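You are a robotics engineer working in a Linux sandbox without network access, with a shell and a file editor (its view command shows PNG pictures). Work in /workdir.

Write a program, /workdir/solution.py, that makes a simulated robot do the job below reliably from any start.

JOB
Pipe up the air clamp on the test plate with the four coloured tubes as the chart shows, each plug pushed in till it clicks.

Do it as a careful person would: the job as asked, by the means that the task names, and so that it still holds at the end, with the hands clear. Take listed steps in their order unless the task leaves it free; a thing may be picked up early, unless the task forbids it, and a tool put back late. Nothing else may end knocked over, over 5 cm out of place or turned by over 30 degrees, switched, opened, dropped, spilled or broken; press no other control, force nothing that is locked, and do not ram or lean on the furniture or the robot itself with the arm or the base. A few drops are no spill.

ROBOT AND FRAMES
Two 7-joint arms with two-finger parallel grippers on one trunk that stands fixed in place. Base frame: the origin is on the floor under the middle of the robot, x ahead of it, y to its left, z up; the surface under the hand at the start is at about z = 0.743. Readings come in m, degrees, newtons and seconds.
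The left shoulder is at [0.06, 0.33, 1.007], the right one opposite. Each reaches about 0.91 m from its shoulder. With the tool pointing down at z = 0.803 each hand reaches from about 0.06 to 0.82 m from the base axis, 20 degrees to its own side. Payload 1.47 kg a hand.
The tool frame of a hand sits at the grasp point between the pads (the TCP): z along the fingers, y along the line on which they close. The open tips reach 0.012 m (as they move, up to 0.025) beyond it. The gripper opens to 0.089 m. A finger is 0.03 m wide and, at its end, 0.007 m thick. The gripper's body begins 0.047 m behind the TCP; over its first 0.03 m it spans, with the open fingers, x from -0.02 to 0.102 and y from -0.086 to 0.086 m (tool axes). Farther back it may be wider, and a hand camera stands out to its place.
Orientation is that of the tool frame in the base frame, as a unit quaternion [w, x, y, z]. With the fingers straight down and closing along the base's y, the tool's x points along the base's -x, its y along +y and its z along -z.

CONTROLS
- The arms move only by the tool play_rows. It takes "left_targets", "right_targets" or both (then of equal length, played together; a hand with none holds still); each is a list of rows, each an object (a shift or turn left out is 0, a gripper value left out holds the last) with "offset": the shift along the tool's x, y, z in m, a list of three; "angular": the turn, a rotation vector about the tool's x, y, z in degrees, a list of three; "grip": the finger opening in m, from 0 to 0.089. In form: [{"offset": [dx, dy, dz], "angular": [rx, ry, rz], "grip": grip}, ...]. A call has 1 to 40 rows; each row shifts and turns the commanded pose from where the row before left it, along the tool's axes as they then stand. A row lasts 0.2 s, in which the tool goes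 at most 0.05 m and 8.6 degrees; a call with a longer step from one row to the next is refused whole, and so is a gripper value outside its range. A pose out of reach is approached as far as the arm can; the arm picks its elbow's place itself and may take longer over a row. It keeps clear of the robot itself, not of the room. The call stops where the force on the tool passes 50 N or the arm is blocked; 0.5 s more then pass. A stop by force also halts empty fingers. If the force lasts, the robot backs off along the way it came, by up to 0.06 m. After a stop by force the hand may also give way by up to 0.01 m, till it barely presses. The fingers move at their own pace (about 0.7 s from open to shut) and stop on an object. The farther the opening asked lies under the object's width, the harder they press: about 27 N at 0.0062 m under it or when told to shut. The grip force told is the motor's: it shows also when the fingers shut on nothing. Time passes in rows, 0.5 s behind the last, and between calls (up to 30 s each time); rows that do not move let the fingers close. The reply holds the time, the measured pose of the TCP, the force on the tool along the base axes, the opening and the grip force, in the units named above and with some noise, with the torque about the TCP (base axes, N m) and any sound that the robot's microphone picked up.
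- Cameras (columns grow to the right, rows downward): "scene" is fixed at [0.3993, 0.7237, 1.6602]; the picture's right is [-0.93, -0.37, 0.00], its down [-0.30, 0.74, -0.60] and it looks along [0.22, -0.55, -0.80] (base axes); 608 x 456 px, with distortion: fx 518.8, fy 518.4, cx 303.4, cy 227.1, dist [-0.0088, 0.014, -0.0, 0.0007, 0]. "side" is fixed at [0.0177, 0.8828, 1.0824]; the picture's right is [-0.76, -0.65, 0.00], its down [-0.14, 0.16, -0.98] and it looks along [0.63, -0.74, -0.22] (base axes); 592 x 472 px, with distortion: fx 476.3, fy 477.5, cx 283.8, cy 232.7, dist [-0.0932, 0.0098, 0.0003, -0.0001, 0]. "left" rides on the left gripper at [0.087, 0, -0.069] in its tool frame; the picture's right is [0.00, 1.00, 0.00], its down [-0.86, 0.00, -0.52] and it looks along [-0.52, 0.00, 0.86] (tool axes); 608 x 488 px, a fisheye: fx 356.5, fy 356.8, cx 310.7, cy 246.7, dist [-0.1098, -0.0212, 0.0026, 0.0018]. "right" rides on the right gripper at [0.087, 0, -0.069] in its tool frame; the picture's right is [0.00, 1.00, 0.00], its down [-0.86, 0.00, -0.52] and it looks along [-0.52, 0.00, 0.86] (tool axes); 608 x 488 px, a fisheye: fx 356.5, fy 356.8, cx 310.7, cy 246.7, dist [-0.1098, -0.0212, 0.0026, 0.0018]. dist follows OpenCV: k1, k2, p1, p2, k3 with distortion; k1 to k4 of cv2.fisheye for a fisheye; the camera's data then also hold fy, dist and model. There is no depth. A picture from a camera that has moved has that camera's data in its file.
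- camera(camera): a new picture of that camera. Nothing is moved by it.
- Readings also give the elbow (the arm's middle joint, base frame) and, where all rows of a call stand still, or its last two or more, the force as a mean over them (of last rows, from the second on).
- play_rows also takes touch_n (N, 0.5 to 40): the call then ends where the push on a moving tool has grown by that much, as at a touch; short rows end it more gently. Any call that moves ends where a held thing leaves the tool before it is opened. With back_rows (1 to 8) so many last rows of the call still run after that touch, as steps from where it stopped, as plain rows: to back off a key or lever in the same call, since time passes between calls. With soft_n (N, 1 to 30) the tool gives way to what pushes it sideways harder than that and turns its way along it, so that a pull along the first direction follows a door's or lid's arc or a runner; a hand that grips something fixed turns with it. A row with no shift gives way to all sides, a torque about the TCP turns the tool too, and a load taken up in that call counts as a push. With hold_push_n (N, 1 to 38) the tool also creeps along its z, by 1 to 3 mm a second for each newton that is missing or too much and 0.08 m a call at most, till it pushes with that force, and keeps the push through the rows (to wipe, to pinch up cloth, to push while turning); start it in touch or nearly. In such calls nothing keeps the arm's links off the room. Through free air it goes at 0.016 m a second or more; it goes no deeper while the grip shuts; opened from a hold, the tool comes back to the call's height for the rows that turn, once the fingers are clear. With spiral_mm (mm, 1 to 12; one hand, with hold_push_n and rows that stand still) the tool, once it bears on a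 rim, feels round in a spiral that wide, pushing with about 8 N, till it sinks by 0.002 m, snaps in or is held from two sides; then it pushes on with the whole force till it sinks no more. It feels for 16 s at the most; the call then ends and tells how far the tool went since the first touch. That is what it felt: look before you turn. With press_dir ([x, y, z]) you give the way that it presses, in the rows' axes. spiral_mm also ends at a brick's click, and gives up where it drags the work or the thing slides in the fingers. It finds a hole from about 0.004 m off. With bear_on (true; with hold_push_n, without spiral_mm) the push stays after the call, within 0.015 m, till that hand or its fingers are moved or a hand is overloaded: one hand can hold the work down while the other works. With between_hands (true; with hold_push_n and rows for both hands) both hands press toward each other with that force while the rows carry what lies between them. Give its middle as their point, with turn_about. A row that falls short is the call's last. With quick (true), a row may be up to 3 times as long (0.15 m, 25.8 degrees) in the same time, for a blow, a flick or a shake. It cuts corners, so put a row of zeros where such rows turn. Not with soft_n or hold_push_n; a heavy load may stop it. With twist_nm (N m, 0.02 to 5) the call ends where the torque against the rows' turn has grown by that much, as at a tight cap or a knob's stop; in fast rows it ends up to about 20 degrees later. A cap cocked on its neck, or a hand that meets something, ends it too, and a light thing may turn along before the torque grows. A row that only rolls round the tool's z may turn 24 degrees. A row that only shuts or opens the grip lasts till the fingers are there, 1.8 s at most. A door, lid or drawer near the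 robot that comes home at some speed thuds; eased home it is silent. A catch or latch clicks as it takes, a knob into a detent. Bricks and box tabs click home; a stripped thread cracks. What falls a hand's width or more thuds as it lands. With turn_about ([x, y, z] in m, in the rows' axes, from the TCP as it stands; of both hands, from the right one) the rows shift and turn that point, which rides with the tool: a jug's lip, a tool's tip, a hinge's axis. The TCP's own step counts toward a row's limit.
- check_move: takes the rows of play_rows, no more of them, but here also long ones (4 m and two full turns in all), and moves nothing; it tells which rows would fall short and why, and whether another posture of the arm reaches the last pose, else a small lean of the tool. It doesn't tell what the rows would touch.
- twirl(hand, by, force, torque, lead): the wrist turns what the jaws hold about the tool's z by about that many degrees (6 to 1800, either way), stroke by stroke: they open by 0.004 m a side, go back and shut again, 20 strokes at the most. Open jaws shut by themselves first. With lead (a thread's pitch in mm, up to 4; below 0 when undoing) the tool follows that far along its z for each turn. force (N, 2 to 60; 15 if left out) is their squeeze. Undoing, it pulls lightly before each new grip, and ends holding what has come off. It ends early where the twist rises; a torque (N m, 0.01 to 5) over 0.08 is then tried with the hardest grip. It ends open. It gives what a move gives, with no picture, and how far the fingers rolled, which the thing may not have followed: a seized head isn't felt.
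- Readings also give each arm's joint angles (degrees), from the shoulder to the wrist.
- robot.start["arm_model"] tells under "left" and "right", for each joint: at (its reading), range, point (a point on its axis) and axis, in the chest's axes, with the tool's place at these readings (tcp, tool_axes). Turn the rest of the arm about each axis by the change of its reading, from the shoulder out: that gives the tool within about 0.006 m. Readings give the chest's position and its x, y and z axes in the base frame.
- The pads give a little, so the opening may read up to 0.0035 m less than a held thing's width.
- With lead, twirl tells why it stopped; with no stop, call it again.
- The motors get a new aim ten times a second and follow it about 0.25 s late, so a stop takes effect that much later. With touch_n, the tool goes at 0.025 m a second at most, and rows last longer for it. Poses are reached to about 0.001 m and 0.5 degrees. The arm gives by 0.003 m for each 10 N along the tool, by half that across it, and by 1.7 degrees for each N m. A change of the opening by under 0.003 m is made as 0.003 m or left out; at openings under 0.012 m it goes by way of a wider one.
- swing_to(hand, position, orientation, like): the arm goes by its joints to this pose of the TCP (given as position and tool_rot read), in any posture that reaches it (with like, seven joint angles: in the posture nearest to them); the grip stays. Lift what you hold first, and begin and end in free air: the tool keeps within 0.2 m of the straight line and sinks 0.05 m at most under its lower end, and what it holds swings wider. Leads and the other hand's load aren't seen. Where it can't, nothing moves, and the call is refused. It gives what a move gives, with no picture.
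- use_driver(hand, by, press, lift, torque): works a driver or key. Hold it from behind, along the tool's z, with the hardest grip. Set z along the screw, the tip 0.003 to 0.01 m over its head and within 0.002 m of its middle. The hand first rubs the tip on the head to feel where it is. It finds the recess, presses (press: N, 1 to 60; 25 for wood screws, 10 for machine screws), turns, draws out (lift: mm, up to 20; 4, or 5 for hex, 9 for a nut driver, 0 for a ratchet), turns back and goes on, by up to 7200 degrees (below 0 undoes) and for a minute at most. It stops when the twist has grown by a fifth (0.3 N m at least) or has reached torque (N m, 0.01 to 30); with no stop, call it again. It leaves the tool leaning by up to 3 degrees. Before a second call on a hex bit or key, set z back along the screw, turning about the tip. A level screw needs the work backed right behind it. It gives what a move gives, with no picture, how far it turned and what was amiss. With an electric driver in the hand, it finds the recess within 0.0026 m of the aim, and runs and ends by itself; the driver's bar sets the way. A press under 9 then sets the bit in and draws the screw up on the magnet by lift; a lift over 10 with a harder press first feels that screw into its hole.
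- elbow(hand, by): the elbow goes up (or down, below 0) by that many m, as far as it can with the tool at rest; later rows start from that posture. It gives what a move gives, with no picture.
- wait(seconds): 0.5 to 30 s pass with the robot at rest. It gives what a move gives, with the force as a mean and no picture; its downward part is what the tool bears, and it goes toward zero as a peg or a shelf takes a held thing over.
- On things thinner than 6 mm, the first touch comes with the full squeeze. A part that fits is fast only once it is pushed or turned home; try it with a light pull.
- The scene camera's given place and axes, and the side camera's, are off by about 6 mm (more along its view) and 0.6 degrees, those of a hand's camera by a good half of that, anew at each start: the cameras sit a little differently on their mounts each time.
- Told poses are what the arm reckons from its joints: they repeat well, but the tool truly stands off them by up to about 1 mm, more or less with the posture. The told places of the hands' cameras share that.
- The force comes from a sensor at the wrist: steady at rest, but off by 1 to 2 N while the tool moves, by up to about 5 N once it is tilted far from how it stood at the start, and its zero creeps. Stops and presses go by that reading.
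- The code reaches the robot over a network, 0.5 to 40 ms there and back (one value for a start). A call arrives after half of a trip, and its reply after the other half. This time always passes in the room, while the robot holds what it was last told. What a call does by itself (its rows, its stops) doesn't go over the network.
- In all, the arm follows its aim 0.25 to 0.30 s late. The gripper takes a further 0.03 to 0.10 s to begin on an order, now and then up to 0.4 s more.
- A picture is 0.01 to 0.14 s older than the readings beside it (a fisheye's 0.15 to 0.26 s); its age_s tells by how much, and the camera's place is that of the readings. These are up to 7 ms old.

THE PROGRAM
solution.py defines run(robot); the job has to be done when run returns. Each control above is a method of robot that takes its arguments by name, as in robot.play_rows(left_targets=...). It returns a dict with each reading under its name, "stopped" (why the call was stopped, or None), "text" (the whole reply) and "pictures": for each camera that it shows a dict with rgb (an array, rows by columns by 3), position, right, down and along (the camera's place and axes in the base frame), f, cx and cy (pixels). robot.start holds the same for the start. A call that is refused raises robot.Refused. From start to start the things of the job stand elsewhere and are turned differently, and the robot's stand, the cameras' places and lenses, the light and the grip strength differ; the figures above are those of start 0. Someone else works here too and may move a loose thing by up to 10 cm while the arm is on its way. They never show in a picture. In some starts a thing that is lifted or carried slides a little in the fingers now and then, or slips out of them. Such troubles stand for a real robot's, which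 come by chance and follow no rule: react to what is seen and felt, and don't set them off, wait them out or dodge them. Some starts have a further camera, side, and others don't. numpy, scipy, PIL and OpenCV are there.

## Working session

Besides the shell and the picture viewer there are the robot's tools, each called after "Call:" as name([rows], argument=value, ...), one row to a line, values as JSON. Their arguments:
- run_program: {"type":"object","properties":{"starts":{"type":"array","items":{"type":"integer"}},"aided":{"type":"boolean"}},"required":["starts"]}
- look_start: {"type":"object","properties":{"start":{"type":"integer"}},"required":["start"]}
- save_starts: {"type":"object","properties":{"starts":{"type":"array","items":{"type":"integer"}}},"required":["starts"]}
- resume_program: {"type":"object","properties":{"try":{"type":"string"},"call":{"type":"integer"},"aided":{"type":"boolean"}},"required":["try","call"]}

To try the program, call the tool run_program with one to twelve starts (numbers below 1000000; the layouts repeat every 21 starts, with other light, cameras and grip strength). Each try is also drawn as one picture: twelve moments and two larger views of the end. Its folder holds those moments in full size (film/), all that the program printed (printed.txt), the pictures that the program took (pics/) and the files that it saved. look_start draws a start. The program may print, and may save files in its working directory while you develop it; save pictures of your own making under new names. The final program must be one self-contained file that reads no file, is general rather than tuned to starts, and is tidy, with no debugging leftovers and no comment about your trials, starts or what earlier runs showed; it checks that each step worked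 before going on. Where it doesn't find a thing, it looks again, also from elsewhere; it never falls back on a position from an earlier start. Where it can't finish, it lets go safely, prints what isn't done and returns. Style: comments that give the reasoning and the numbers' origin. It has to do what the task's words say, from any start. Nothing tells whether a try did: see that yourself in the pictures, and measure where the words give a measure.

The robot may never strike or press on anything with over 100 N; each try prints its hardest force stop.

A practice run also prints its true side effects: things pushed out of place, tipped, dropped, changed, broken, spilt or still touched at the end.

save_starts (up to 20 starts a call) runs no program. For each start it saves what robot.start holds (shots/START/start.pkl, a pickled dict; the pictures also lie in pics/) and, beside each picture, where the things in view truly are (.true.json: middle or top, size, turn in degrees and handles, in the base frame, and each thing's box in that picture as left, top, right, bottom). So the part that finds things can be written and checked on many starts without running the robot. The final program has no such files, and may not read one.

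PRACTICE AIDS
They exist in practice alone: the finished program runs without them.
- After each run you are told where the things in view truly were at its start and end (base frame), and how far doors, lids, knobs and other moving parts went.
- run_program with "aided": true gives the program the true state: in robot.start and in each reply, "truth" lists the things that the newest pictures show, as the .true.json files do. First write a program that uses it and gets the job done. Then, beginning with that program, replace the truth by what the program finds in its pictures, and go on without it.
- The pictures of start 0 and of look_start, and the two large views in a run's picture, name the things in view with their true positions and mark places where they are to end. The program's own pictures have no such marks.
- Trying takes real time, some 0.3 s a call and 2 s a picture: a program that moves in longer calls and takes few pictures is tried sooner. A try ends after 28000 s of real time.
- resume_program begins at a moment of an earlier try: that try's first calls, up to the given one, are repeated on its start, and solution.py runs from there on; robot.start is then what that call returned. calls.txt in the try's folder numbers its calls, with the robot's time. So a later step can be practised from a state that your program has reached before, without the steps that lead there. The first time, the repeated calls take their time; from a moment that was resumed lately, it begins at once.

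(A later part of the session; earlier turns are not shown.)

```bash
cd /workdir && sed -n 1,300p src/p8*.py
```

```text
# ---------------------------------------------------------------- the job
class Step:
    """One thing to do: take a hold with a hand, and carry it along the path that route(hold) gives."""

    def __init__(self, hand, hold, route=None, port=None, raking=None):
        self.hand, self.hold, self.route, self.port, self.raking = hand, hold, route, port, raking


class Job:
    def __init__(self, robot):
        self.rig = Rig(robot)
        self.plugged = set()        # ports that have their plug
        self.doubted = set()        # those of them whose plug may have come loose since
        self.pressed = set()        # those that have been pressed home again
        self.failures = []          # (hand, hold) of the steps that went wrong
        self.shifts = dict.fromkeys(CHART, 0)       # how often each tube has been shifted
        self.balks = dict.fromkeys(CHART, 0)        # and how often in a row it could not be taken
        self.plate = self.casts = None

    # ------------------------------------------------------------ looking
    def look(self, hand):
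        view = self.rig.look(hand)
        read_colours(view, self.plate, self.casts[hand])
        return view

    def look_from(self, paths):
        self.rig.go(paths, rest=2)
        return [self.look(hand) for hand in paths]

    def over(self, hand, to):
        """The way to a pose over the fixtures: up, across and down."""
        now = self.rig.at(hand)
        high = [moved(at, UP * max(TRAVEL_Z - at[2], 0.0)) for at in (now, to)]
        return [eased(hand, at, -WRIST_SLACK) for at in high] + [to]

    def set_out(self, hand, to):
        """Take a hand to a pose, and the other one out of its way."""
        idle = next(other for other in HANDS if other != hand)
        parked = pose([0.40, 0.53 * SIDE[idle], 1.08], *self.rig.at(idle)[3:])
        self.rig.unwind(hand)
        self.rig.go({hand: self.over(hand, to), idle: self.over(idle, eased(idle, parked, 30.0))}, grip=OPEN, rest=2)

    def overview(self, again):
        """Look down on the bench with both hands; each time that it is again, from other places too."""
        def facing_ports(hand, u, v):       # the wrist is wound whichever way lets it face them best
            at, now = pose(self.plate.to_base([u, SIDE[hand] * v, 0.25]), self.plate.yaw, -12.0), self.rig.at(hand)[3]
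            return min((eased(hand, path[0], 12.0) for path in windings(hand, at[None])),
                       key=lambda at: abs(wrap(at[3] - self.plate.yaw)) + abs(at[3] - now) / 40.0)

        # From the first place, 0.25 over the ports, the picture just reaches past the bench's edge.
        places, views = [(-0.12, 0.20), (-0.19, 0.36), (-0.20, 0.15), (-0.02, 0.30)], []
        for u, v in places[:1] + [places[1 + k % 3] for k in range(min(again, 3))]:
            views += self.look_from({hand: self.over(hand, facing_ports(hand, u, v)) for hand in HANDS})
        self.plate.set_plugs(self.plugged)
        seen = Overview(views, self.plate, self.plugged)
        if self.rig.heard("pop"):
            self.doubted |= self.plugged
        self.doubted |= {port for name in CHART for port in CHART[name]
                         if port in self.plugged - self.pressed and not self.looks_plugged(seen, name, port)}
        return seen

    def looks_plugged(self, seen, name, port):
        """Where no finger hides them, the back of the sleeve and the tube's first bit show before the port."""
        line = self.plate.port(port) - np.outer(np.arange(0.018, 0.038, 0.002), self.plate.axes[0])
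        return colour_at(seen.nearest(line[-1]), name, line, "past_hand", witnesses=0).mean() > 0.6

    # ------------------------------------------------------------ choosing
    def raised(self):
        return [name for name in CHART if self.plugged & set(CHART[name])]

    def squeeze(self, views, hold):
        """A cost for other tubes under the fingers.  At first none are put up with.  But they yield to a
        gentle hand, so from the second time in a row that a tube could not be taken, more and more are."""
        cost = crowding(views, hold, self.raised())
        return cost if cost <= 0.5 * max(self.balks[hold.colour] - 1, 0) ** 2 else np.inf

    def second_route(self, hand, first, second):
        def route(plug):
            paths = windings(hand, second_path(self.plate, plug, first, second))
            if not paths:
                return np.inf, None
            inserted = moved(paths[0][-1], (STAND_OFF + 0.012) * self.plate.axes[0])
            return strain(hand, np.vstack([paths[0], inserted])), paths[0]
        return route

    def first_route(self, hand, port, angle):
        def route(plug):
            grasp, ways = self.rig.wound(hand, grasp_pose(plug)), []
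            for end, in windings(hand, holding(before_port(self.plate, port, STAND_OFF), self.plate.yaw)[None]):
                path, cost = first_path(self.plate, hand, grasp, end, plug.colour, port, angle, bool(self.plugged))
                inserted = moved(end, (STAND_OFF + 0.012) * self.plate.axes[0])
                ways.append((cost + strain(hand, np.vstack([path, inserted])) + abs(end[3] - grasp[3]) / 900.0, path))
            return min(ways, key=lambda way: way[0])
        return route

    def shift_route(self, hand, change):
        """Take a tube by a spot and put it down as change(spot) says: at a point, turned by an angle,
        and carried there by way of two points in the air."""
        def route(spot):
            best, (point, turn, airborne) = (np.inf, None), change(spot)
            for flip in (0.0, 180.0):
                start = grasp_pose(spot) + [0.0, 0.0, 0.0, flip, 0.0, 0.0]
                end = pose([*point[:2], self.plate.floor(point) + FINGERTIP + 0.012], start[3] + turn)
                for path in windings(hand, np.array([start, moved(start, UP * 0.04), end])):
                    high = [eased(hand, pose(via + UP * FINGERTIP, at[3]), -WRIST_SLACK) for via, at in zip(airborne, path[::2])]
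                    path = np.array([*path[:2], *high, moved(path[2], UP * 0.04), path[2]])
                    cost = strain(hand, path) + abs(path[0, 3] - self.rig.at(hand)[3]) / 900.0
                    if cost < best[0] and fits(self.plate, path[0]):
                        best = cost, path
            return best
        return route

    def tails(self, name, first, second):
        """The angles at which the tail may be laid so that a hand can finish the tube, with their costs."""
        options = []
        for angle, cost in tail_angles(name):
            free = tail_end(self.plate, name, first, angle)
            cost += min(self.second_route(hand, first, second)(free)[0] for hand in HANDS)
            cost += 0.4 * (angle * (PORT_V[second] - PORT_V[first]) < 0.0)      # the longer way round
            if cost < np.inf:
                options.append((angle, cost))
        return options

    def plug_steps(self, seen, plug):
        """The ways to bring this plug to a port, with their costs."""
        hangs = self.plate.to_plate(plug.point)[0] < BENCH[0] - 0.027      # past the edge by more than its sleeve
        squeeze = self.squeeze(seen.views, plug)
        if hangs or squeeze == np.inf or not fits(self.plate, grasp_pose(plug)):
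            return []
        steps = []
        for hand, (port, other) in itertools.product(HANDS, itertools.permutations(CHART[plug.colour])):
            if port in self.plugged or stretch(hand, grasp_pose(plug)) > REACH:
                continue
            if other in self.plugged:
                routes = [(self.second_route(hand, other, port), 0.0)]
            else:
                routes = [(self.first_route(hand, port, angle), cost) for angle, cost in self.tails(plug.colour, port, other)]
            steps += [(cost + squeeze + route(plug)[0] + self.bad_luck(hand, plug), Step(hand, plug, route, port))
                      for route, cost in routes]
        return [step for step in steps if step[0] < np.inf]

    def swings(self, seen, name, port):
        """For a tube that is plugged in at one end: spots to take it by and ways to swing its tail about
        the port, each with a cost."""
        plate, span, pivot = self.plate, SPAN[name], before_port(self.plate, port, 0.009)
        spots = [(abs(np.linalg.norm(spot.point - pivot) - 0.7 * span) / 0.1, spot) for spot in seen.spots[name]
                 if 0.14 < np.linalg.norm(spot.point - pivot) < span - 0.06]    # there it lies on the bench
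        changes = []
        for angle, cost in self.tails(name, port, next(other for other in CHART[name] if other != port)):
            def swing(spot, way=plate.yaw + 180.0 - angle):
                point = pivot + (np.linalg.norm((spot.point - pivot)[:2]) - 0.015) * heading(way)
                point[2] = spot.point[2]
                along = spot.yaw + 180.0 * (spot.axis @ (spot.point - pivot) < 0.0)
                # High enough for a hanging plug to clear the bench's edge, and nearer the port so as not to pull.
                return point, wrap(way - along), np.array([spot.point, point]) + UP * 0.11 + 0.025 * plate.axes[0]
            cost += 2.0 * (crowding(seen.views, tail_end(plate, name, port, angle), self.raised()) > 0.0)
            changes.append((cost, swing))
        return spots, changes

    def lays(self, seen, name):
        """The same for a loose tube, best taken near its middle.  It is laid along the plate, and carried
        over the plate too: it could spring or creep off the bench if it came down near the edge."""
        plate, span = self.plate, SPAN[name]
        middle, changes = np.mean([end.point for end in seen.ends(name)], 0), []
        for u, v in itertools.product((-0.11, -0.15, -0.185), np.arange(-0.25, 0.26, 0.1)):
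            place = plate.to_base([u, v, 0.0])
            place[2] = plate.floor(place) + PLUG_R
            plugs = [Hold(name, place + s * span / 2.0 * plate.axes[1], plate.yaw + s * 90.0) for s in (1, -1)]
            costs = [cost for plug in plugs for cost, _ in self.plug_steps(seen, plug)]
            if costs and np.linalg.norm(place - middle) > 0.05:
                line = place + np.outer(np.linspace(-0.55, 0.55, 80) * span, plate.axes[1])
                crowded = any(colour_at(seen.nearest(place), other, line + du * plate.axes[0]).max() > 0.8
                              for other in CHART if other != name for du in (-0.02, 0.0, 0.02))
                crowded += self.caged(line, self.raised()).any()

                def lay(spot, place=place):
                    # The tube lands in line with the piece that is held.  Its longer end has to hang clear of
                    # the loops, and is laid out as the hand comes down from over the tube's middle.
                    turn = (plate.yaw - spot.yaw) % 180.0 - 90.0
                    off = np.copysign(np.linalg.norm(spot.point - middle), (spot.point - middle) @ spot.axis)
                    start = spot.point + max(-0.15 - plate.to_plate(spot.point)[0], 0.0) * plate.axes[0]
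                    airborne = np.array([start, place]) + UP * (0.65 * span + abs(off))
                    return place + off * heading(spot.yaw + turn), turn, airborne
                changes.append((min(costs) + crowded + 0.4 * (u < -0.17) + abs(v) / 2.0, lay))
        return [(np.linalg.norm(spot.point - middle) / 0.1, spot) for spot in seen.spots[name]], changes

    def shift_steps(self, seen, name):
        """The ways to lay a tube so that one of its plugs can be brought to a port, with their costs."""
        if len(seen.spots[name]) < 2:
            return []
        taken = self.plugged & set(CHART[name])
        spots, changes = self.swings(seen, name, *taken) if taken else self.lays(seen, name)
        spots = [(cost + self.squeeze(seen.views, spot), spot) for cost, spot in spots]
        free = ((cost, spot) for cost, spot in sorted(spots, key=lambda entry: entry[0] + self.bad_luck(None, entry[1]))
                if cost < np.inf
                and any(fits(self.plate, grasp_pose(spot) + [0.0, 0.0, 0.0, flip, 0.0, 0.0]) for flip in (0.0, 180.0)))
        steps = []
        for (spot_cost, spot), (change_cost, change), hand in itertools.product(
                itertools.islice(free, 6), sorted(changes, key=lambda entry: entry[0])[:6], HANDS):
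            route = self.shift_route(hand, change)
            steps.append((spot_cost + change_cost + route(spot)[0] + self.bad_luck(hand, spot), Step(hand, spot, route)))
        return [step for step in steps if step[0] < np.inf]

    def rake_steps(self, seen, name):
        """The ways to rake a tube away from the fixtures, or a plug away from the rim, with their costs.
        Raked near its middle, a tube moves as a whole."""
        plate, steps = self.plate, []
        holds = [(spot, -0.11, np.linalg.norm(spot.point - np.mean([other.point for other in seen.spots[name]], 0)) / 0.1)
                 for spot in seen.spots[name] if plate.to_plate(spot.point)[0] > -0.075 and name not in self.raised()]
        holds += [(plug, -0.255, 1.0) for plug in seen.plugs[name] if -0.24 < plate.to_plate(plug.point)[0] < PLATE[0]]
        for (hold, to, cost), side in itertools.product(holds, (1.0, -1.0)):
            path = rake_path(plate, hold, side, to) if abs(hold.axis @ plate.axes[0]) < 0.6 else None
            if path is not None:
                ahead = to - 0.01 - plate.to_plate(hold.point)[0]
                swept = hold.point + skin(np.array([ahead, 0.03, -0.025, 0.025, 0.0, 0.0]), 0.002) @ plate.axes
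                cost += sum(3.0 * (colour_at(seen.views, other, swept).max() > 0.8) for other in CHART if other != name)
                steps += [(cost + strain(hand, wound) + self.bad_luck(hand, hold), Step(hand, hold, raking=wound))
                          for hand in HANDS for wound in windings(hand, path)]
        return [step for step in steps if step[0] < np.inf]

    def bad_luck(self, hand, hold):
        """What has failed at this place before is tried later than other ways."""
        return sum(2.0 + 0.5 * (hand == before) for before, other in self.failures
                   if other.colour == hold.colour and np.linalg.norm(other.point - hold.point) < 0.03)

    def caged(self, points, names):
        """Which points are within a finger's room of the loops that these tubes make when plugged in."""
        u, v, _ = self.plate.to_plate(np.reshape(points, (-1, 3))).T
        ends = [sorted(PORT_V[port] for port in CHART[name]) for name in names]
        return (u > -0.18) & np.any([(low - 0.03 < v) & (v < high + 0.03) for low, high in ends], 0)

    def traps(self, seen):
        """For each loose tube, what it costs to do it next and the others in their best order.  Each costs
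        by how much of it lies under loops when its turn comes, and more if that leaves no end in the open."""
        loose = [name for name in seen.plugs if name not in self.raised()]
        spots = {name: [spot.point for spot in seen.spots[name]] for name in loose}
        ends = {name: [end.point for end in seen.ends(name) if fits(self.plate, grasp_pose(end))] for name in loose}

        def burden(name, loops):
            covered = self.caged(spots[name], loops)
            return 2.0 * covered.mean() + 3.0 * self.caged(ends[name], loops).all() if covered.any() else 0.0

        costs = {order: sum(burden(name, [*self.raised(), *order[:k]]) for k, name in enumerate(order))
                 for order in itertools.permutations(loose)}
        return {name: min(costs[order] for order in costs if order[0] == name) - min(costs.values()) for name in loose}

    def choose(self, seen):
        """The cheapest step.  A loose tube that hangs over the bench's edge is saved before it creeps off,
        and a begun tube is finished.  Then come those near the ports and others that finished loops
        would cage in, and of two loose ones the one on top.  A tube is only shifted where its plugs
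        are hard to use as it lies."""
        traps = self.traps(seen)

        def delay(name):
            points = [hold.point for hold in seen.spots[name] + seen.plugs[name]]
            depths = [-self.plate.to_plate(point)[0] for point in points] or [0.2]
            if name in self.raised():
                return -3.0
            if max(depths) > -BENCH[0]:
                return -8.0
            beneath = seen.covered[name] and not self.caged(points, self.raised()).any()
            return min(np.median(depths), 0.18) / 0.08 + 1.5 * beneath + traps[name]

        steps = []
        for name in sorted(seen.plugs, key=delay):
            if steps and delay(name) > min(cost for cost, _ in steps):
                break
            options = [step for plug in seen.plugs[name] for step in self.plug_steps(seen, plug)]
            for more in (self.shift_steps, self.rake_steps):
                if not options or min(cost for cost, _ in options) > 2.4:
                    options += [(cost + 0.3 + self.shifts[name], step) for cost, step in more(seen, name)]
            steps += [(delay(name) + cost, step) for cost, step in options]
        return min(steps, key=lambda entry: entry[0])[1] if steps else None

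    # ------------------------------------------------------------ taking hold
    def path_for(self, step, hold):
        """The step's path from this hold on, or None if the hand cannot take it so."""
        cost, path = step.route(hold)
        return path if cost < np.inf and fits(self.plate, path[0]) else None

    def find_again(self, step, views, near, within):
        """The step's hold as the last of the views shows it.  On a tube, a spot close by will do."""
        flat = Map(views[-1], self.plate)
        if near.is_plug:
            found = [lying_plug(views[-1], guess, self.plate) for guess in flat.plugs(near.colour, near.point, within)]
            found = [plug for plug in found if plug.quality > 0.62][:1]
        else:
            found = sorted(flat.spots(near.colour, near.point, within),
                           key=lambda spot: np.linalg.norm(spot.point - near.point))[:7]
            found = sorted((spot for spot in found if self.path_for(step, spot) is not None),
                           key=lambda spot: crowding(views, spot, self.raised()))
        if not found:
            raise Trouble(f"the {step.hold} is gone or out of reach")
        return found[0]

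    def close_look(self, step):
        """Look at the hold from beside it and from over it.  Gives it as it lies now, its path, and
        whether other tubes crowd it."""
```

```bash
cd /workdir && sed -n 300,600p src/p8*.py
```

```text
        whether other tubes crowd it."""
        rig, plate, hand = self.rig, self.plate, step.hand

        def path_for(hold):
            path = self.path_for(step, hold)
            if path is None:
                raise Trouble(f"the {hold} cannot be taken as it lies")
            return path

        # Seen from 0.11 to one side, the hold's height and slope show; the side nearer the arm is easier.
        yaw = path_for(step.hold)[0, 3]
        sides = [pose([*(step.hold.point + s * 0.11 * heading(yaw + 90.0))[:2], TRAVEL_Z - 0.02], yaw) for s in (1, -1)]
        self.set_out(hand, eased(hand, min(sides, key=lambda at: stretch(hand, at) + plate.to_plate(at[:3])[0]), -10.0))
        views = [self.look(hand)]
        first = self.find_again(step, views, step.hold, 0.13)      # someone may have moved it by 0.1
        hover = moved(path_for(first)[0], UP * HOVER)
        above = eased(hand, moved(hover, UP * 0.13), -WRIST_SLACK)
        rig.go({hand: [above]})
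        rig.unwind(hand)
        views += self.look_from({hand: [above, hover]})
        hold = self.find_again(step, views, first, 0.05)
        if hold.is_plug:
            # Two views give the height to 1 mm and the slope to 2 degrees.  If the plug lies flat, or
            # they disagree because it is still creeping over the bench, the bench gives them better.
            both = plug_from(views, [first, hold], plate)
            if both.quality < 0.68 and hold.quality < 0.8:
                raise Trouble(f"the two looks at the {hold} disagree")
            if both.quality >= 0.68 and (abs(both.point[2] - hold.point[2]) > 0.0025 or abs(both.pitch) > 4.5):
                hold = both
        squeeze = self.squeeze(views, hold)
        if squeeze == np.inf:
            raise Trouble(f"another tube is too near the {hold}")
        return hold, path_for(hold), squeeze > 0.0

    def check_grip(self, hand, hold):
        """The pads may read 3.5 mm too little.  To shift a tube, its sleeve will do as well."""
        if not 2.0 * (PLUG_R if hold.is_plug else TUBE_R) - 0.0035 < self.rig.width(hand) < 2.0 * PLUG_R + 0.002:
            raise Trouble(f"the {hold.colour} {'plug' if hold.is_plug else 'tube'} is not in the fingers")

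    def take(self, hand, hold, grasp):
        """Go down till the fingertips feel the bench, or to the grasp where nothing is under them, and grip.
        Gives the hold's place in the tool frame and how far the hand leans against it."""
        rig = self.rig
        rig.go({hand: [moved(grasp, UP * 0.02)]}, step=0.02)
        rig.settle(hand, moved(grasp, UP * 0.012))
        reply = rig.play({hand: [moved(grasp, UP * -0.003)]}, step=0.0015, touch_n=2.5)
        if not reply["stopped"]:
            rig.play({hand: [grasp]})
        elif rig.at(hand)[2] > grasp[2] + 0.003:
            raise Trouble(f"the fingers came down on something beside the {hold}")
        rig.grip(hand, 0.0)
        self.check_grip(hand, hold)
        at = rig.at(hand)
        return (hold.point - at[:3]) @ axes(at) * [1.0, 0.0, 1.0], at[4] - hold.pitch

    def rake(self, step):
        rig, hand, (down, out) = self.rig, step.hand, step.raking
        self.set_out(hand, moved(down, UP * 0.14))
        rig.grip(hand, 0.0)
        rig.go({hand: [moved(down, UP * 0.06)]}, step=0.02)
        if rig.play({hand: [moved(down, UP * 0.012)]}, step=0.005, touch_n=4.0)["stopped"]:
            raise Trouble(f"something lies over the {step.hold}")
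        rig.settle(hand, moved(down, UP * 0.012))
        rig.play({hand: [moved(down, UP * -0.005)]}, step=0.0015, touch_n=2.5)
        above = rig.at(hand)[2] - down[2]
        if above > 0.003:
            raise Trouble(f"the fingers came down on something beside the {step.hold}")
        self.shifts[step.hold.colour] += 1
        rig.play({hand: [moved(at, UP * (above + 0.001)) for at in (down, out)]}, step=0.005, touch_n=8.0)
        rig.go({hand: [moved(rig.at(hand), UP * 0.08)]}, step=0.02)
        rig.grip(hand, OPEN)

    def let_go(self, hand):
        """Put down what the hand holds, clear of the fixtures, then open it and lift it."""
        rig, plate = self.rig, self.plate
        at = rig.at(hand)
        if 0.002 < rig.width(hand) < 0.018 and at[2] > plate.floor(at[:3]) + 0.04:
            u = plate.to_plate(at[:3])[0]
            at = moved(at, (np.clip(u, -0.27, -0.07) - u) * plate.axes[0])
            down = pose([*at[:2], plate.floor(at[:3]) + FINGERTIP + 0.01], at[3], TILT)
            if not rig.play({hand: [at, moved(down, UP * min(at[2] - down[2], 0.04))]}, step=0.03)["stopped"]:
                rig.play({hand: [down]}, step=0.005, touch_n=3.0)
        rig.grip(hand, OPEN)
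        at = rig.at(hand)
        if at[2] < TRAVEL_Z - 0.1:
            rig.play({hand: [moved(at, UP * 0.06 - 0.008 * plate.axes[0])]}, step=0.02)

    # ------------------------------------------------------------ plugging in
    def push(self, hand, tip, hole, zero):
        """Push the held plug in from just before the hole.  Tells whether it clicked.

        A straight plug clicks at 15 to 17 N and slides in the fingers at about 24 N.  The arm gives
        sideways under the push, and that or a slant jams the stem.  So the push grows step by step,
        each step gives way to the sideways force, and from 18 N on the plug is rocked, not forced."""
        rig, inward = self.rig, self.plate.axes[0]

        def load():
            return (zero - rig.force(hand)) @ inward

        def depth():
            return (rig.at(hand)[:3] + axes(rig.at(hand)) @ tip - hole) @ inward

        def advance(by):
            reply = rig.nudge(hand, by * inward + (rig.force(hand) - zero + load() * inward) / STIFF_ACROSS)
            if reply["stopped"] or rig.width(hand) < 0.009:
                raise Trouble("the plug left the fingers or the hand was blocked during the push")

        def build_up(force):
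            for _ in range(12):
                if load() > force or rig.heard("snap", forget=False):
                    break
                advance(np.clip((force + 1.0 - load()) / STIFF_ALONG, 0.001, 0.0025))

        rig.heard("snap")
        advance(0.006)
        build_up(7.5)
        if depth() < 0.003:     # in the bore it would be 5 mm deep by now, so it is on the rim
            advance(-load() / STIFF_ALONG - 0.002)
            rig.call("play_rows", **{hand + "_targets": [{}] * 3}, hold_push_n=9.0, spiral_mm=5.0,
                     press_dir=(inward @ axes(rig.at(hand))).tolist(), turn_about=tip.tolist())
        for angle in (-4.0, 4.0, -7.0, 7.0):
            if depth() > 0.002 and not rig.heard("snap", forget=False):
                build_up(18.0)
                if load() > 14.0:       # a plug that is not jammed jumps in as it clicks, and the push drops
                    rows = [{"angular": [0.0, way * angle / 5.0, 0.0]} for way in (1.0, -1.0) for _ in range(5)]
                    rig.call("play_rows", **{hand + "_targets": rows + [{}] * 3}, turn_about=tip.tolist())
        clicked = rig.heard("snap")
        if clicked:
            build_up(12.0)      # the click comes up to 2 mm before the collar meets the port
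        for _ in range(2):      # a loaded arm would jump when the fingers open
            advance(-load() / STIFF_ALONG)
        return clicked

    def leave(self, hand):
        """Let go of a plug in its port, and go up and away from the fixtures."""
        self.rig.grip(hand, OPEN)
        at, inward = self.rig.at(hand), self.plate.axes[0]
        self.rig.go({hand: [moved(at, UP * 0.03 - 0.01 * inward), moved(at, UP * 0.07 - 0.04 * inward)]}, step=0.015)

    def insert(self, hand, colour, port, in_hand, lean):
        """From the stand-off: line the plug up with the port and push it in.  Tells whether it clicked;
        if not, the hand is at the stand-off again."""
        rig, plate, (inward, left, _) = self.rig, self.plate, self.plate.axes
        stand_off, zero = rig.at(hand), rig.force(hand)
        view = self.look(hand)
        # The picture gives the port's place sideways.  Its height is best taken from the survey, as
        # the plug's was at the grasp: then an error in it cancels.
        hole, pixel = plate.port(port), see_port(view, plate.port(port), plate.yaw, 0.005)
        if pixel is not None:
            hole += (view.on_plane(pixel, hole, inward) - hole) @ left * left
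        # A plug that has not moved in the fingers is seen within 1 mm of its place and 2 +- 2 degrees
        # nose down.  More than that is a slide, which is allowed for, or mended by a new grasp.
        plug = held_plug(view, colour, in_hand)
        slid, turned = (plug.point - stand_off[:3]) @ axes(stand_off) - in_hand, stand_off[4] - plug.pitch - 2.0 - lean
        if plug.quality < 0.65 or np.linalg.norm(slid) > 0.005 or not -4.0 - lean < turned < 15.0:
            raise Trouble(f"the {colour} plug has slid in the fingers")
        if np.linalg.norm(slid) > 0.0012 or abs(turned) > 5.0:
            in_hand, lean = in_hand + slid, max(lean + turned, 2.0)
        ready = holding(hole - (TIP + 0.004) * inward, stand_off[3] + wrap(plate.yaw - stand_off[3]), lean, in_hand)
        rig.go({hand: [ready]}, step=0.008)
        rig.settle(hand, ready)
        clicked = self.push(hand, in_hand + TIP * inward @ axes(ready), hole, zero)
        if not clicked:
            rig.go({hand: [moved(rig.at(hand), -0.015 * inward), stand_off]}, step=0.005, rest=2)
        return clicked

    def press(self, port):
        """Take hold of the plug in a port once more and push it home; or find that it is gone."""
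        rig, plate, inward = self.rig, self.plate, self.plate.axes[0]
        print("pressing", port, "again")
        self.doubted.discard(port)
        self.pressed.add(port)
        grasp = holding(before_port(plate, port, -0.008), plate.yaw)    # on the sleeve, home or 5 mm short
        hand, path = min(((hand, path) for hand in HANDS for path in windings(hand, grasp[None])),
                         key=lambda way: strain(*way) + stretch(*way)[0])
        grasp, back = path[0], moved(path[0], UP * 0.06 - 0.04 * inward)
        try:
            self.set_out(hand, back)
            zero = rig.force(hand)
            if see_port(rig.look(hand), plate.port(port), plate.yaw, 0.005) is None:
                rig.go({hand: [moved(grasp, UP * 0.03)]}, step=0.015)
                if rig.play({hand: [grasp]}, step=0.003, touch_n=4.0)["stopped"]:
                    raise Trouble(f"something lies over the plug in {port}")
                rig.grip(hand, 0.0)
            if 0.009 < rig.width(hand) < 0.015:
                self.push(hand, IN_HAND + TIP * inward @ axes(grasp), plate.port(port), zero)
            else:
                self.plugged.discard(port)
        except Trouble as trouble:
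            print("  that failed:", trouble)
        self.leave(hand)

    def carry_out(self, step, guarded):
        rig, hand = self.rig, step.hand
        hold, path, crowded = self.close_look(step)
        in_hand, lean = self.take(hand, hold, path[0])
        # A tube that runs under another or between the fixtures could snag as it is lifted, and a crowded
        # grasp may have caught a second tube.  A plug pulls out at 10 N or more.
        rig.go({hand: path[1:2]}, step=0.015)
        last = len(path) - 1 if crowded else 2 if guarded else 1
        if last > 1 and rig.play({hand: path[2:last + 1]}, touch_n=8.0)["stopped"]:
            nearest = np.linalg.norm(path[2:last + 1, :3] - rig.at(hand)[:3], axis=1).argmin()
            rig.play({hand: path[nearest + 1:0:-1]}, step=0.03)
            raise Trouble(f"the {hold.colour} tube caught on something or slipped")
        rig.go({hand: path[last:]}, step=0.03, turn=7.0, rest=2)
        self.check_grip(hand, hold)
        if not step.port:
            self.shifts[hold.colour] += 1
            self.let_go(hand)
            return
        try:
            if not any(self.insert(hand, hold.colour, step.port, in_hand, lean) for _ in range(2)):
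                raise Trouble(f"the {hold.colour} plug did not click into {step.port}")
        except Trouble:
            # A bent tube would spring off anywhere: unbend it before it is put down.
            if hold.colour in self.raised() and rig.width(hand) > 0.002:
                rig.go({hand: path[:0:-1]}, step=0.015, turn=7.0)
            raise
        self.plugged.add(step.port)
        self.pressed.discard(step.port)
        self.leave(hand)

    def attempt(self, step, seen):
        name = step.hold.colour
        print(f"{step.hand} hand: {step.hold} to {step.port or 'a better place'}")
        near_fixtures = any(self.plate.to_plate(spot.point)[0] > -0.012 for spot in seen.spots[name])
        try:
            if step.route:
                self.carry_out(step, name not in self.raised() and (seen.covered[name] or near_fixtures))
            else:
                self.rake(step)
            self.balks[name] = 0
        except Trouble as trouble:
            print("  that failed:", trouble)
            self.balks[name] += 1
            self.failures.append((step.hand, step.hold))
            self.let_go(step.hand)

    def work(self):
        """Look, do the best next step, and look again, until the last look shows all plugs in."""
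        self.plate, self.casts = survey(self.rig)
        again = 0
        for _ in range(70):     # eight steps would do if all lay well and nothing slipped
            try:
                seen = self.overview(again)
                if len(self.plugged - self.doubted) == len(PORT_V):
                    return
                step = None if self.doubted else self.choose(seen)
                again = 0 if step or self.doubted else again + 1
                for port in sorted(self.doubted):
                    self.press(port)
                if step:
                    self.attempt(step, seen)
                elif again:
                    self.balks = {name: count + 1 for name, count in self.balks.items()}
            except Trouble as trouble:
                print("  that failed:", trouble)
                again += 1
                for hand in HANDS:
                    self.rig.unwind(hand)
            if again > 6:
                raise Trouble("no tube that is left can be seen and reached")


def run(robot):
    job = Job(robot)
    try:
        job.work()
    except Trouble as trouble:
        print("stopped:", trouble)
    missing = sorted(set(PORT_V) - job.plugged | job.doubted)
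    if not missing:
        print("done: all eight plugs clicked in")
        return
    print("not done: no plug is known to be home in", ", ".join(missing))
    for hand in HANDS if job.plate else ():
        with contextlib.suppress(Trouble):
            job.let_go(hand)
```

```bash
cd /workdir && ls runs | tail -5 && ls runs/027* | head -30 && grep -n "came down on something" -B1 runs/02[5-8]*/*/printed.txt runs/02[5-8]*/printed.txt 2>/dev/null | cut -c1-220 | head -40; cat dev/hook.py; cat dev/e11.py; cat dev/e14.py
```

```text
028_start224
028_start226
028_start228
028_start229
028_start251
runs/027_start213:
calls.txt
casts.pkl
film
film.png
pics
plate.pkl
printed.txt
solution.py
v000.pkl
v001.pkl
v002.pkl
v003.pkl
v004.pkl
v005.pkl
v006.pkl
v007.pkl
v008.pkl
v009.pkl
v010.pkl
v011.pkl
v012.pkl
v013.pkl
v014.pkl
v015.pkl
v016.pkl
v017.pkl
v018.pkl
v019.pkl
v020.pkl
runs/025_start157/printed.txt:1:  that failed: the fingers came down on something beside the blue plug at [0.272 0.191 0.734]
runs/025_start157/printed.txt:2:  that failed: the fingers came down on something beside the blue plug at [0.273 0.19  0.733]
--
runs/025_start164/printed.txt:1:  that failed: the fingers came down on something beside the blue plug at [0.379 0.05  0.742]
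--
runs/025_start165/printed.txt:1:  that failed: the fingers came down on something beside the red tube at [ 0.636 -0.324  0.749]
--
runs/026_start214/printed.txt-6-left hand: red plug at [ 0.382 -0.032  0.746] to A
runs/026_start214/printed.txt:7:  that failed: the fingers came down on something beside the red plug at [ 0.379 -0.029  0.738]
--
runs/026_start217/printed.txt-5-left hand: blue plug at [0.333 0.05  0.747] to OUT
runs/026_start217/printed.txt:6:  that failed: the fingers came down on something beside the blue plug at [0.329 0.05  0.74 ]
--
runs/026_start225/printed.txt-2-left hand: blue plug at [ 0.332 -0.046  0.747] to OUT
runs/026_start225/printed.txt:3:  that failed: the fingers came down on something beside the blue plug at [ 0.328 -0.045  0.74 ]
--
runs/027_start221/printed.txt-2-right hand: blue plug at [0.28  0.072 0.746] to P
runs/027_start221/printed.txt:3:  that failed: the fingers came down on something beside the blue plug at [0.278 0.072 0.739]
--
runs/027_start224/printed.txt-6-left hand: red plug at [ 0.382 -0.032  0.746] to A
runs/027_start224/printed.txt:7:  that failed: the fingers came down on something beside the red plug at [ 0.379 -0.03   0.738]
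--
runs/027_start228/printed.txt-5-right hand: red tube at [ 0.644 -0.308  0.748] to a better place
runs/027_start228/printed.txt:6:  that failed: the fingers came down on something beside the red tube at [ 0.644 -0.308  0.748]
--
runs/027_start236/printed.txt-7-left hand: blue plug at [0.382 0.145 0.746] to OUT
runs/027_start236/printed.txt:8:  that failed: the fingers came down on something beside the blue plug at [0.38  0.144 0.742]


# ---- development logging
import pickle as _pk
_LOG=[]; _TAG=['']
_F=open('dbg.txt','w',buffering=1)
def print(*a,**k):
    _F.write(' '.join(map(str,a))+'\n')

_look=Rig.look
def _look2(self,hand):
    v=_look(self,hand)
    pic=dict(self.now['pictures'][hand]); 
    _pk.dump(dict(hand=hand,pic=pic,at=v.at,mount=self.mounts[hand],tag=_TAG[0],truth=self.now.get('truth'),t=self.now.get('t'),width=self.now[hand+'_width']),open('v%03d.pkl'%len(_LOG),'wb'))
    print('   [pic %d %s %s t=%.1f]'%(len(_LOG),hand,_TAG[0],self.now.get('t',0)))
    _LOG.append(1)
    return v
Rig.look=_look2
_call=Rig.call
def _call2(self,tool,**a):
    r=_call(self,tool,**a)
    if tool not in('camera','check_move'):
        hs=[h for h in HANDS if h+'_targets' in a or a.get('hand')==h]
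        ex=[l for l in r['text'].split('\n') if not l.startswith(('t:','left_','right_','chest','left joints allow','right joints allow','stops so far','stopped in','truth'))]
        print('   t%.1f %s'%(r.get('t',0),tool[:4]),*['%s %s w%.4f F%s J%s'%(h[0],np.r_[self.at(h)[:3].round(4),self.at(h)[3:].round(1)].tolist(),self.now[h+'_width'],self.now[h+'_wrist_force'],[round(j) for j in self.now[h+'_joint angles']]) for h in hs],(r['stopped'] or '')[:80],str(ex)[:300] if ex else '')
    return r
Rig.call=_call2
np.set_printoptions(suppress=True,precision=4,linewidth=200)
_survey=survey
def survey(rig):
    plate,casts=_survey(rig)
    _pk.dump((plate.origin,plate.yaw,rig.mounts),open('plate.pkl','wb')); _pk.dump(casts,open('casts.pkl','wb'))
    print('plate',plate.origin,plate.yaw)
    return plate,casts
_take=Job.take
def _take2(self,hand,hold,grasp):
    print("hold", hold, round(hold.yaw), round(hold.pitch), round(hold.quality, 2))
    return _take(self,hand,hold,grasp)
Job.take=_take2
_ins=Job.insert; _PORT=['']
def _ins2(self,hand,colour,port,in_hand,lean):
    _PORT[0]=port; c=_ins(self,hand,colour,port,in_hand,lean); print("inserted",port,c); return c
Job.insert=_ins2
_held=held_plug
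def held_plug(view,colour,in_hand):
    p=_held(view,colour,in_hand)
    print("port",_PORT[0],(((p.point-view.at[:3])@axes(view.at)-in_hand)*1000).round(1),round(p.pitch,1),round(p.quality,2),(in_hand-IN_HAND).round(4))
    return p
_run=run
def run(robot):
    import traceback,builtins
    try: _run(robot)
    except Exception:
        print(traceback.format_exc())
    builtins.print(''.join(l for l in open('dbg.txt') if not l.startswith(('   ','port ','hold ','left hand','right hand','plate')) and ' True' not in l)[-1000:])


# ---- drop stress test
_N={}
_carry=Job.carry_out; _go=Rig.go; _ARM=[None]
def _carry2(self,step,guarded):
    rng=np.random.default_rng(int(self.rig.now['t']*1000))
    name=step.hold.colour; kind='shift' if not step.port else 'second' if name in self.raised() else 'first'
    n=_N.get((name,kind),0)
    want={'first':2 if name=='red' else 1,'second':1 if name=='red' else rng.random()<0.3,'shift':name not in self.raised() and rng.random()<0.5}[kind]
    _ARM[0]=(name,kind,1.0 if (name,kind,n)==('red','first',0) else rng.uniform(0.15,1.0)) if n<want else None
    try: _carry(self,step,guarded)
    finally: _ARM[0]=None
def _go2(self,paths,**o):
    if _ARM[0] and o.get('turn')==7.0:
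        name,kind,f=_ARM[0]; _ARM[0]=None; _N[name,kind]=_N.get((name,kind),0)+1
        (hand,path),=paths.items(); rows=rows_along([self.at(hand),*path],0.03,7.0); rows=rows[:max(1,int(f*len(rows)))]
        rows[-1]['grip']=0.022
        for k in range(0,len(rows),40):
            r=self.call('play_rows',**{hand+'_targets':rows[k:k+40]})
            if r['stopped']: break
        print('DROP',name,kind,round(f,2),self.at(hand).round(2))
        self.grip(hand,0.0) if False else None
        raise Trouble('dropped')
    return _go(self,paths,**o)
Job.carry_out=_carry2; Rig.go=_go2
def run(robot):
    import traceback,builtins
    try: _run(robot)
    except Exception:
        print(traceback.format_exc())
    builtins.print(''.join(l for l in open('dbg.txt') if l.startswith(('done','not done','stopped','Trace','pressing')))[-600:])


# ---- worst-order stress test
_traps=Job.traps
Job.traps=lambda self,seen:{n:-2.0*c for n,c in _traps(self,seen).items()}
_fp=first_path
def first_path(plate,hand,grasp,end,colour,port,angle,among): return _fp(plate,hand,grasp,end,colour,port,angle,False)
_carry=Job.carry_out
_cl=Job.close_look
def _cl2(self,step):
    r=_cl(self,step)
    if r[2]: print('CROWDED',self.balks)
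    return r
Job.close_look=_cl2
def run(robot):
    import traceback,builtins
    try: _run(robot)
    except Exception:
        print(traceback.format_exc())
    L=open('dbg.txt').readlines()
    builtins.print(sum('that failed' in l for l in L),'failed steps;',sum(l.startswith('CROWDED') for l in L),'crowded;',''.join(l for l in L if l.startswith(('done','not done','stopped','Trace','pressing')))[-600:])
```

```bash
cd /workdir && cat runs/027_start228/printed.txt | head -12; grep -n -i "touch" runs/027_start228/calls.txt | cut -c1-260 | head -20; head -3 runs/027_start228/calls.txt | cut -c1-300
```

```text
right hand: yellow tube at [ 0.618 -0.144  0.748] to a better place
left hand: yellow plug at [ 0.606 -0.059  0.752] to G
left hand: yellow plug at [0.39  0.262 0.746] to M
left hand: red tube at [ 0.689 -0.056  0.748] to a better place
right hand: red tube at [ 0.644 -0.308  0.748] to a better place
  that failed: the fingers came down on something beside the red tube at [ 0.644 -0.308  0.748]
left hand: red tube at [0.639 0.087 0.748] to a better place
right hand: red plug at [ 0.634 -0.337  0.752] to NOSE
left hand: red plug at [0.404 0.05  0.746] to A
left hand: blue plug at [0.565 0.071 0.752] to P
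left hand: blue plug at [0.38  0.148 0.746] to OUT
left hand: green tube at [0.609 0.326 0.748] to a better place
1 1.6 s play_rows
2 1.6 s camera
3 1.7 s camera
```

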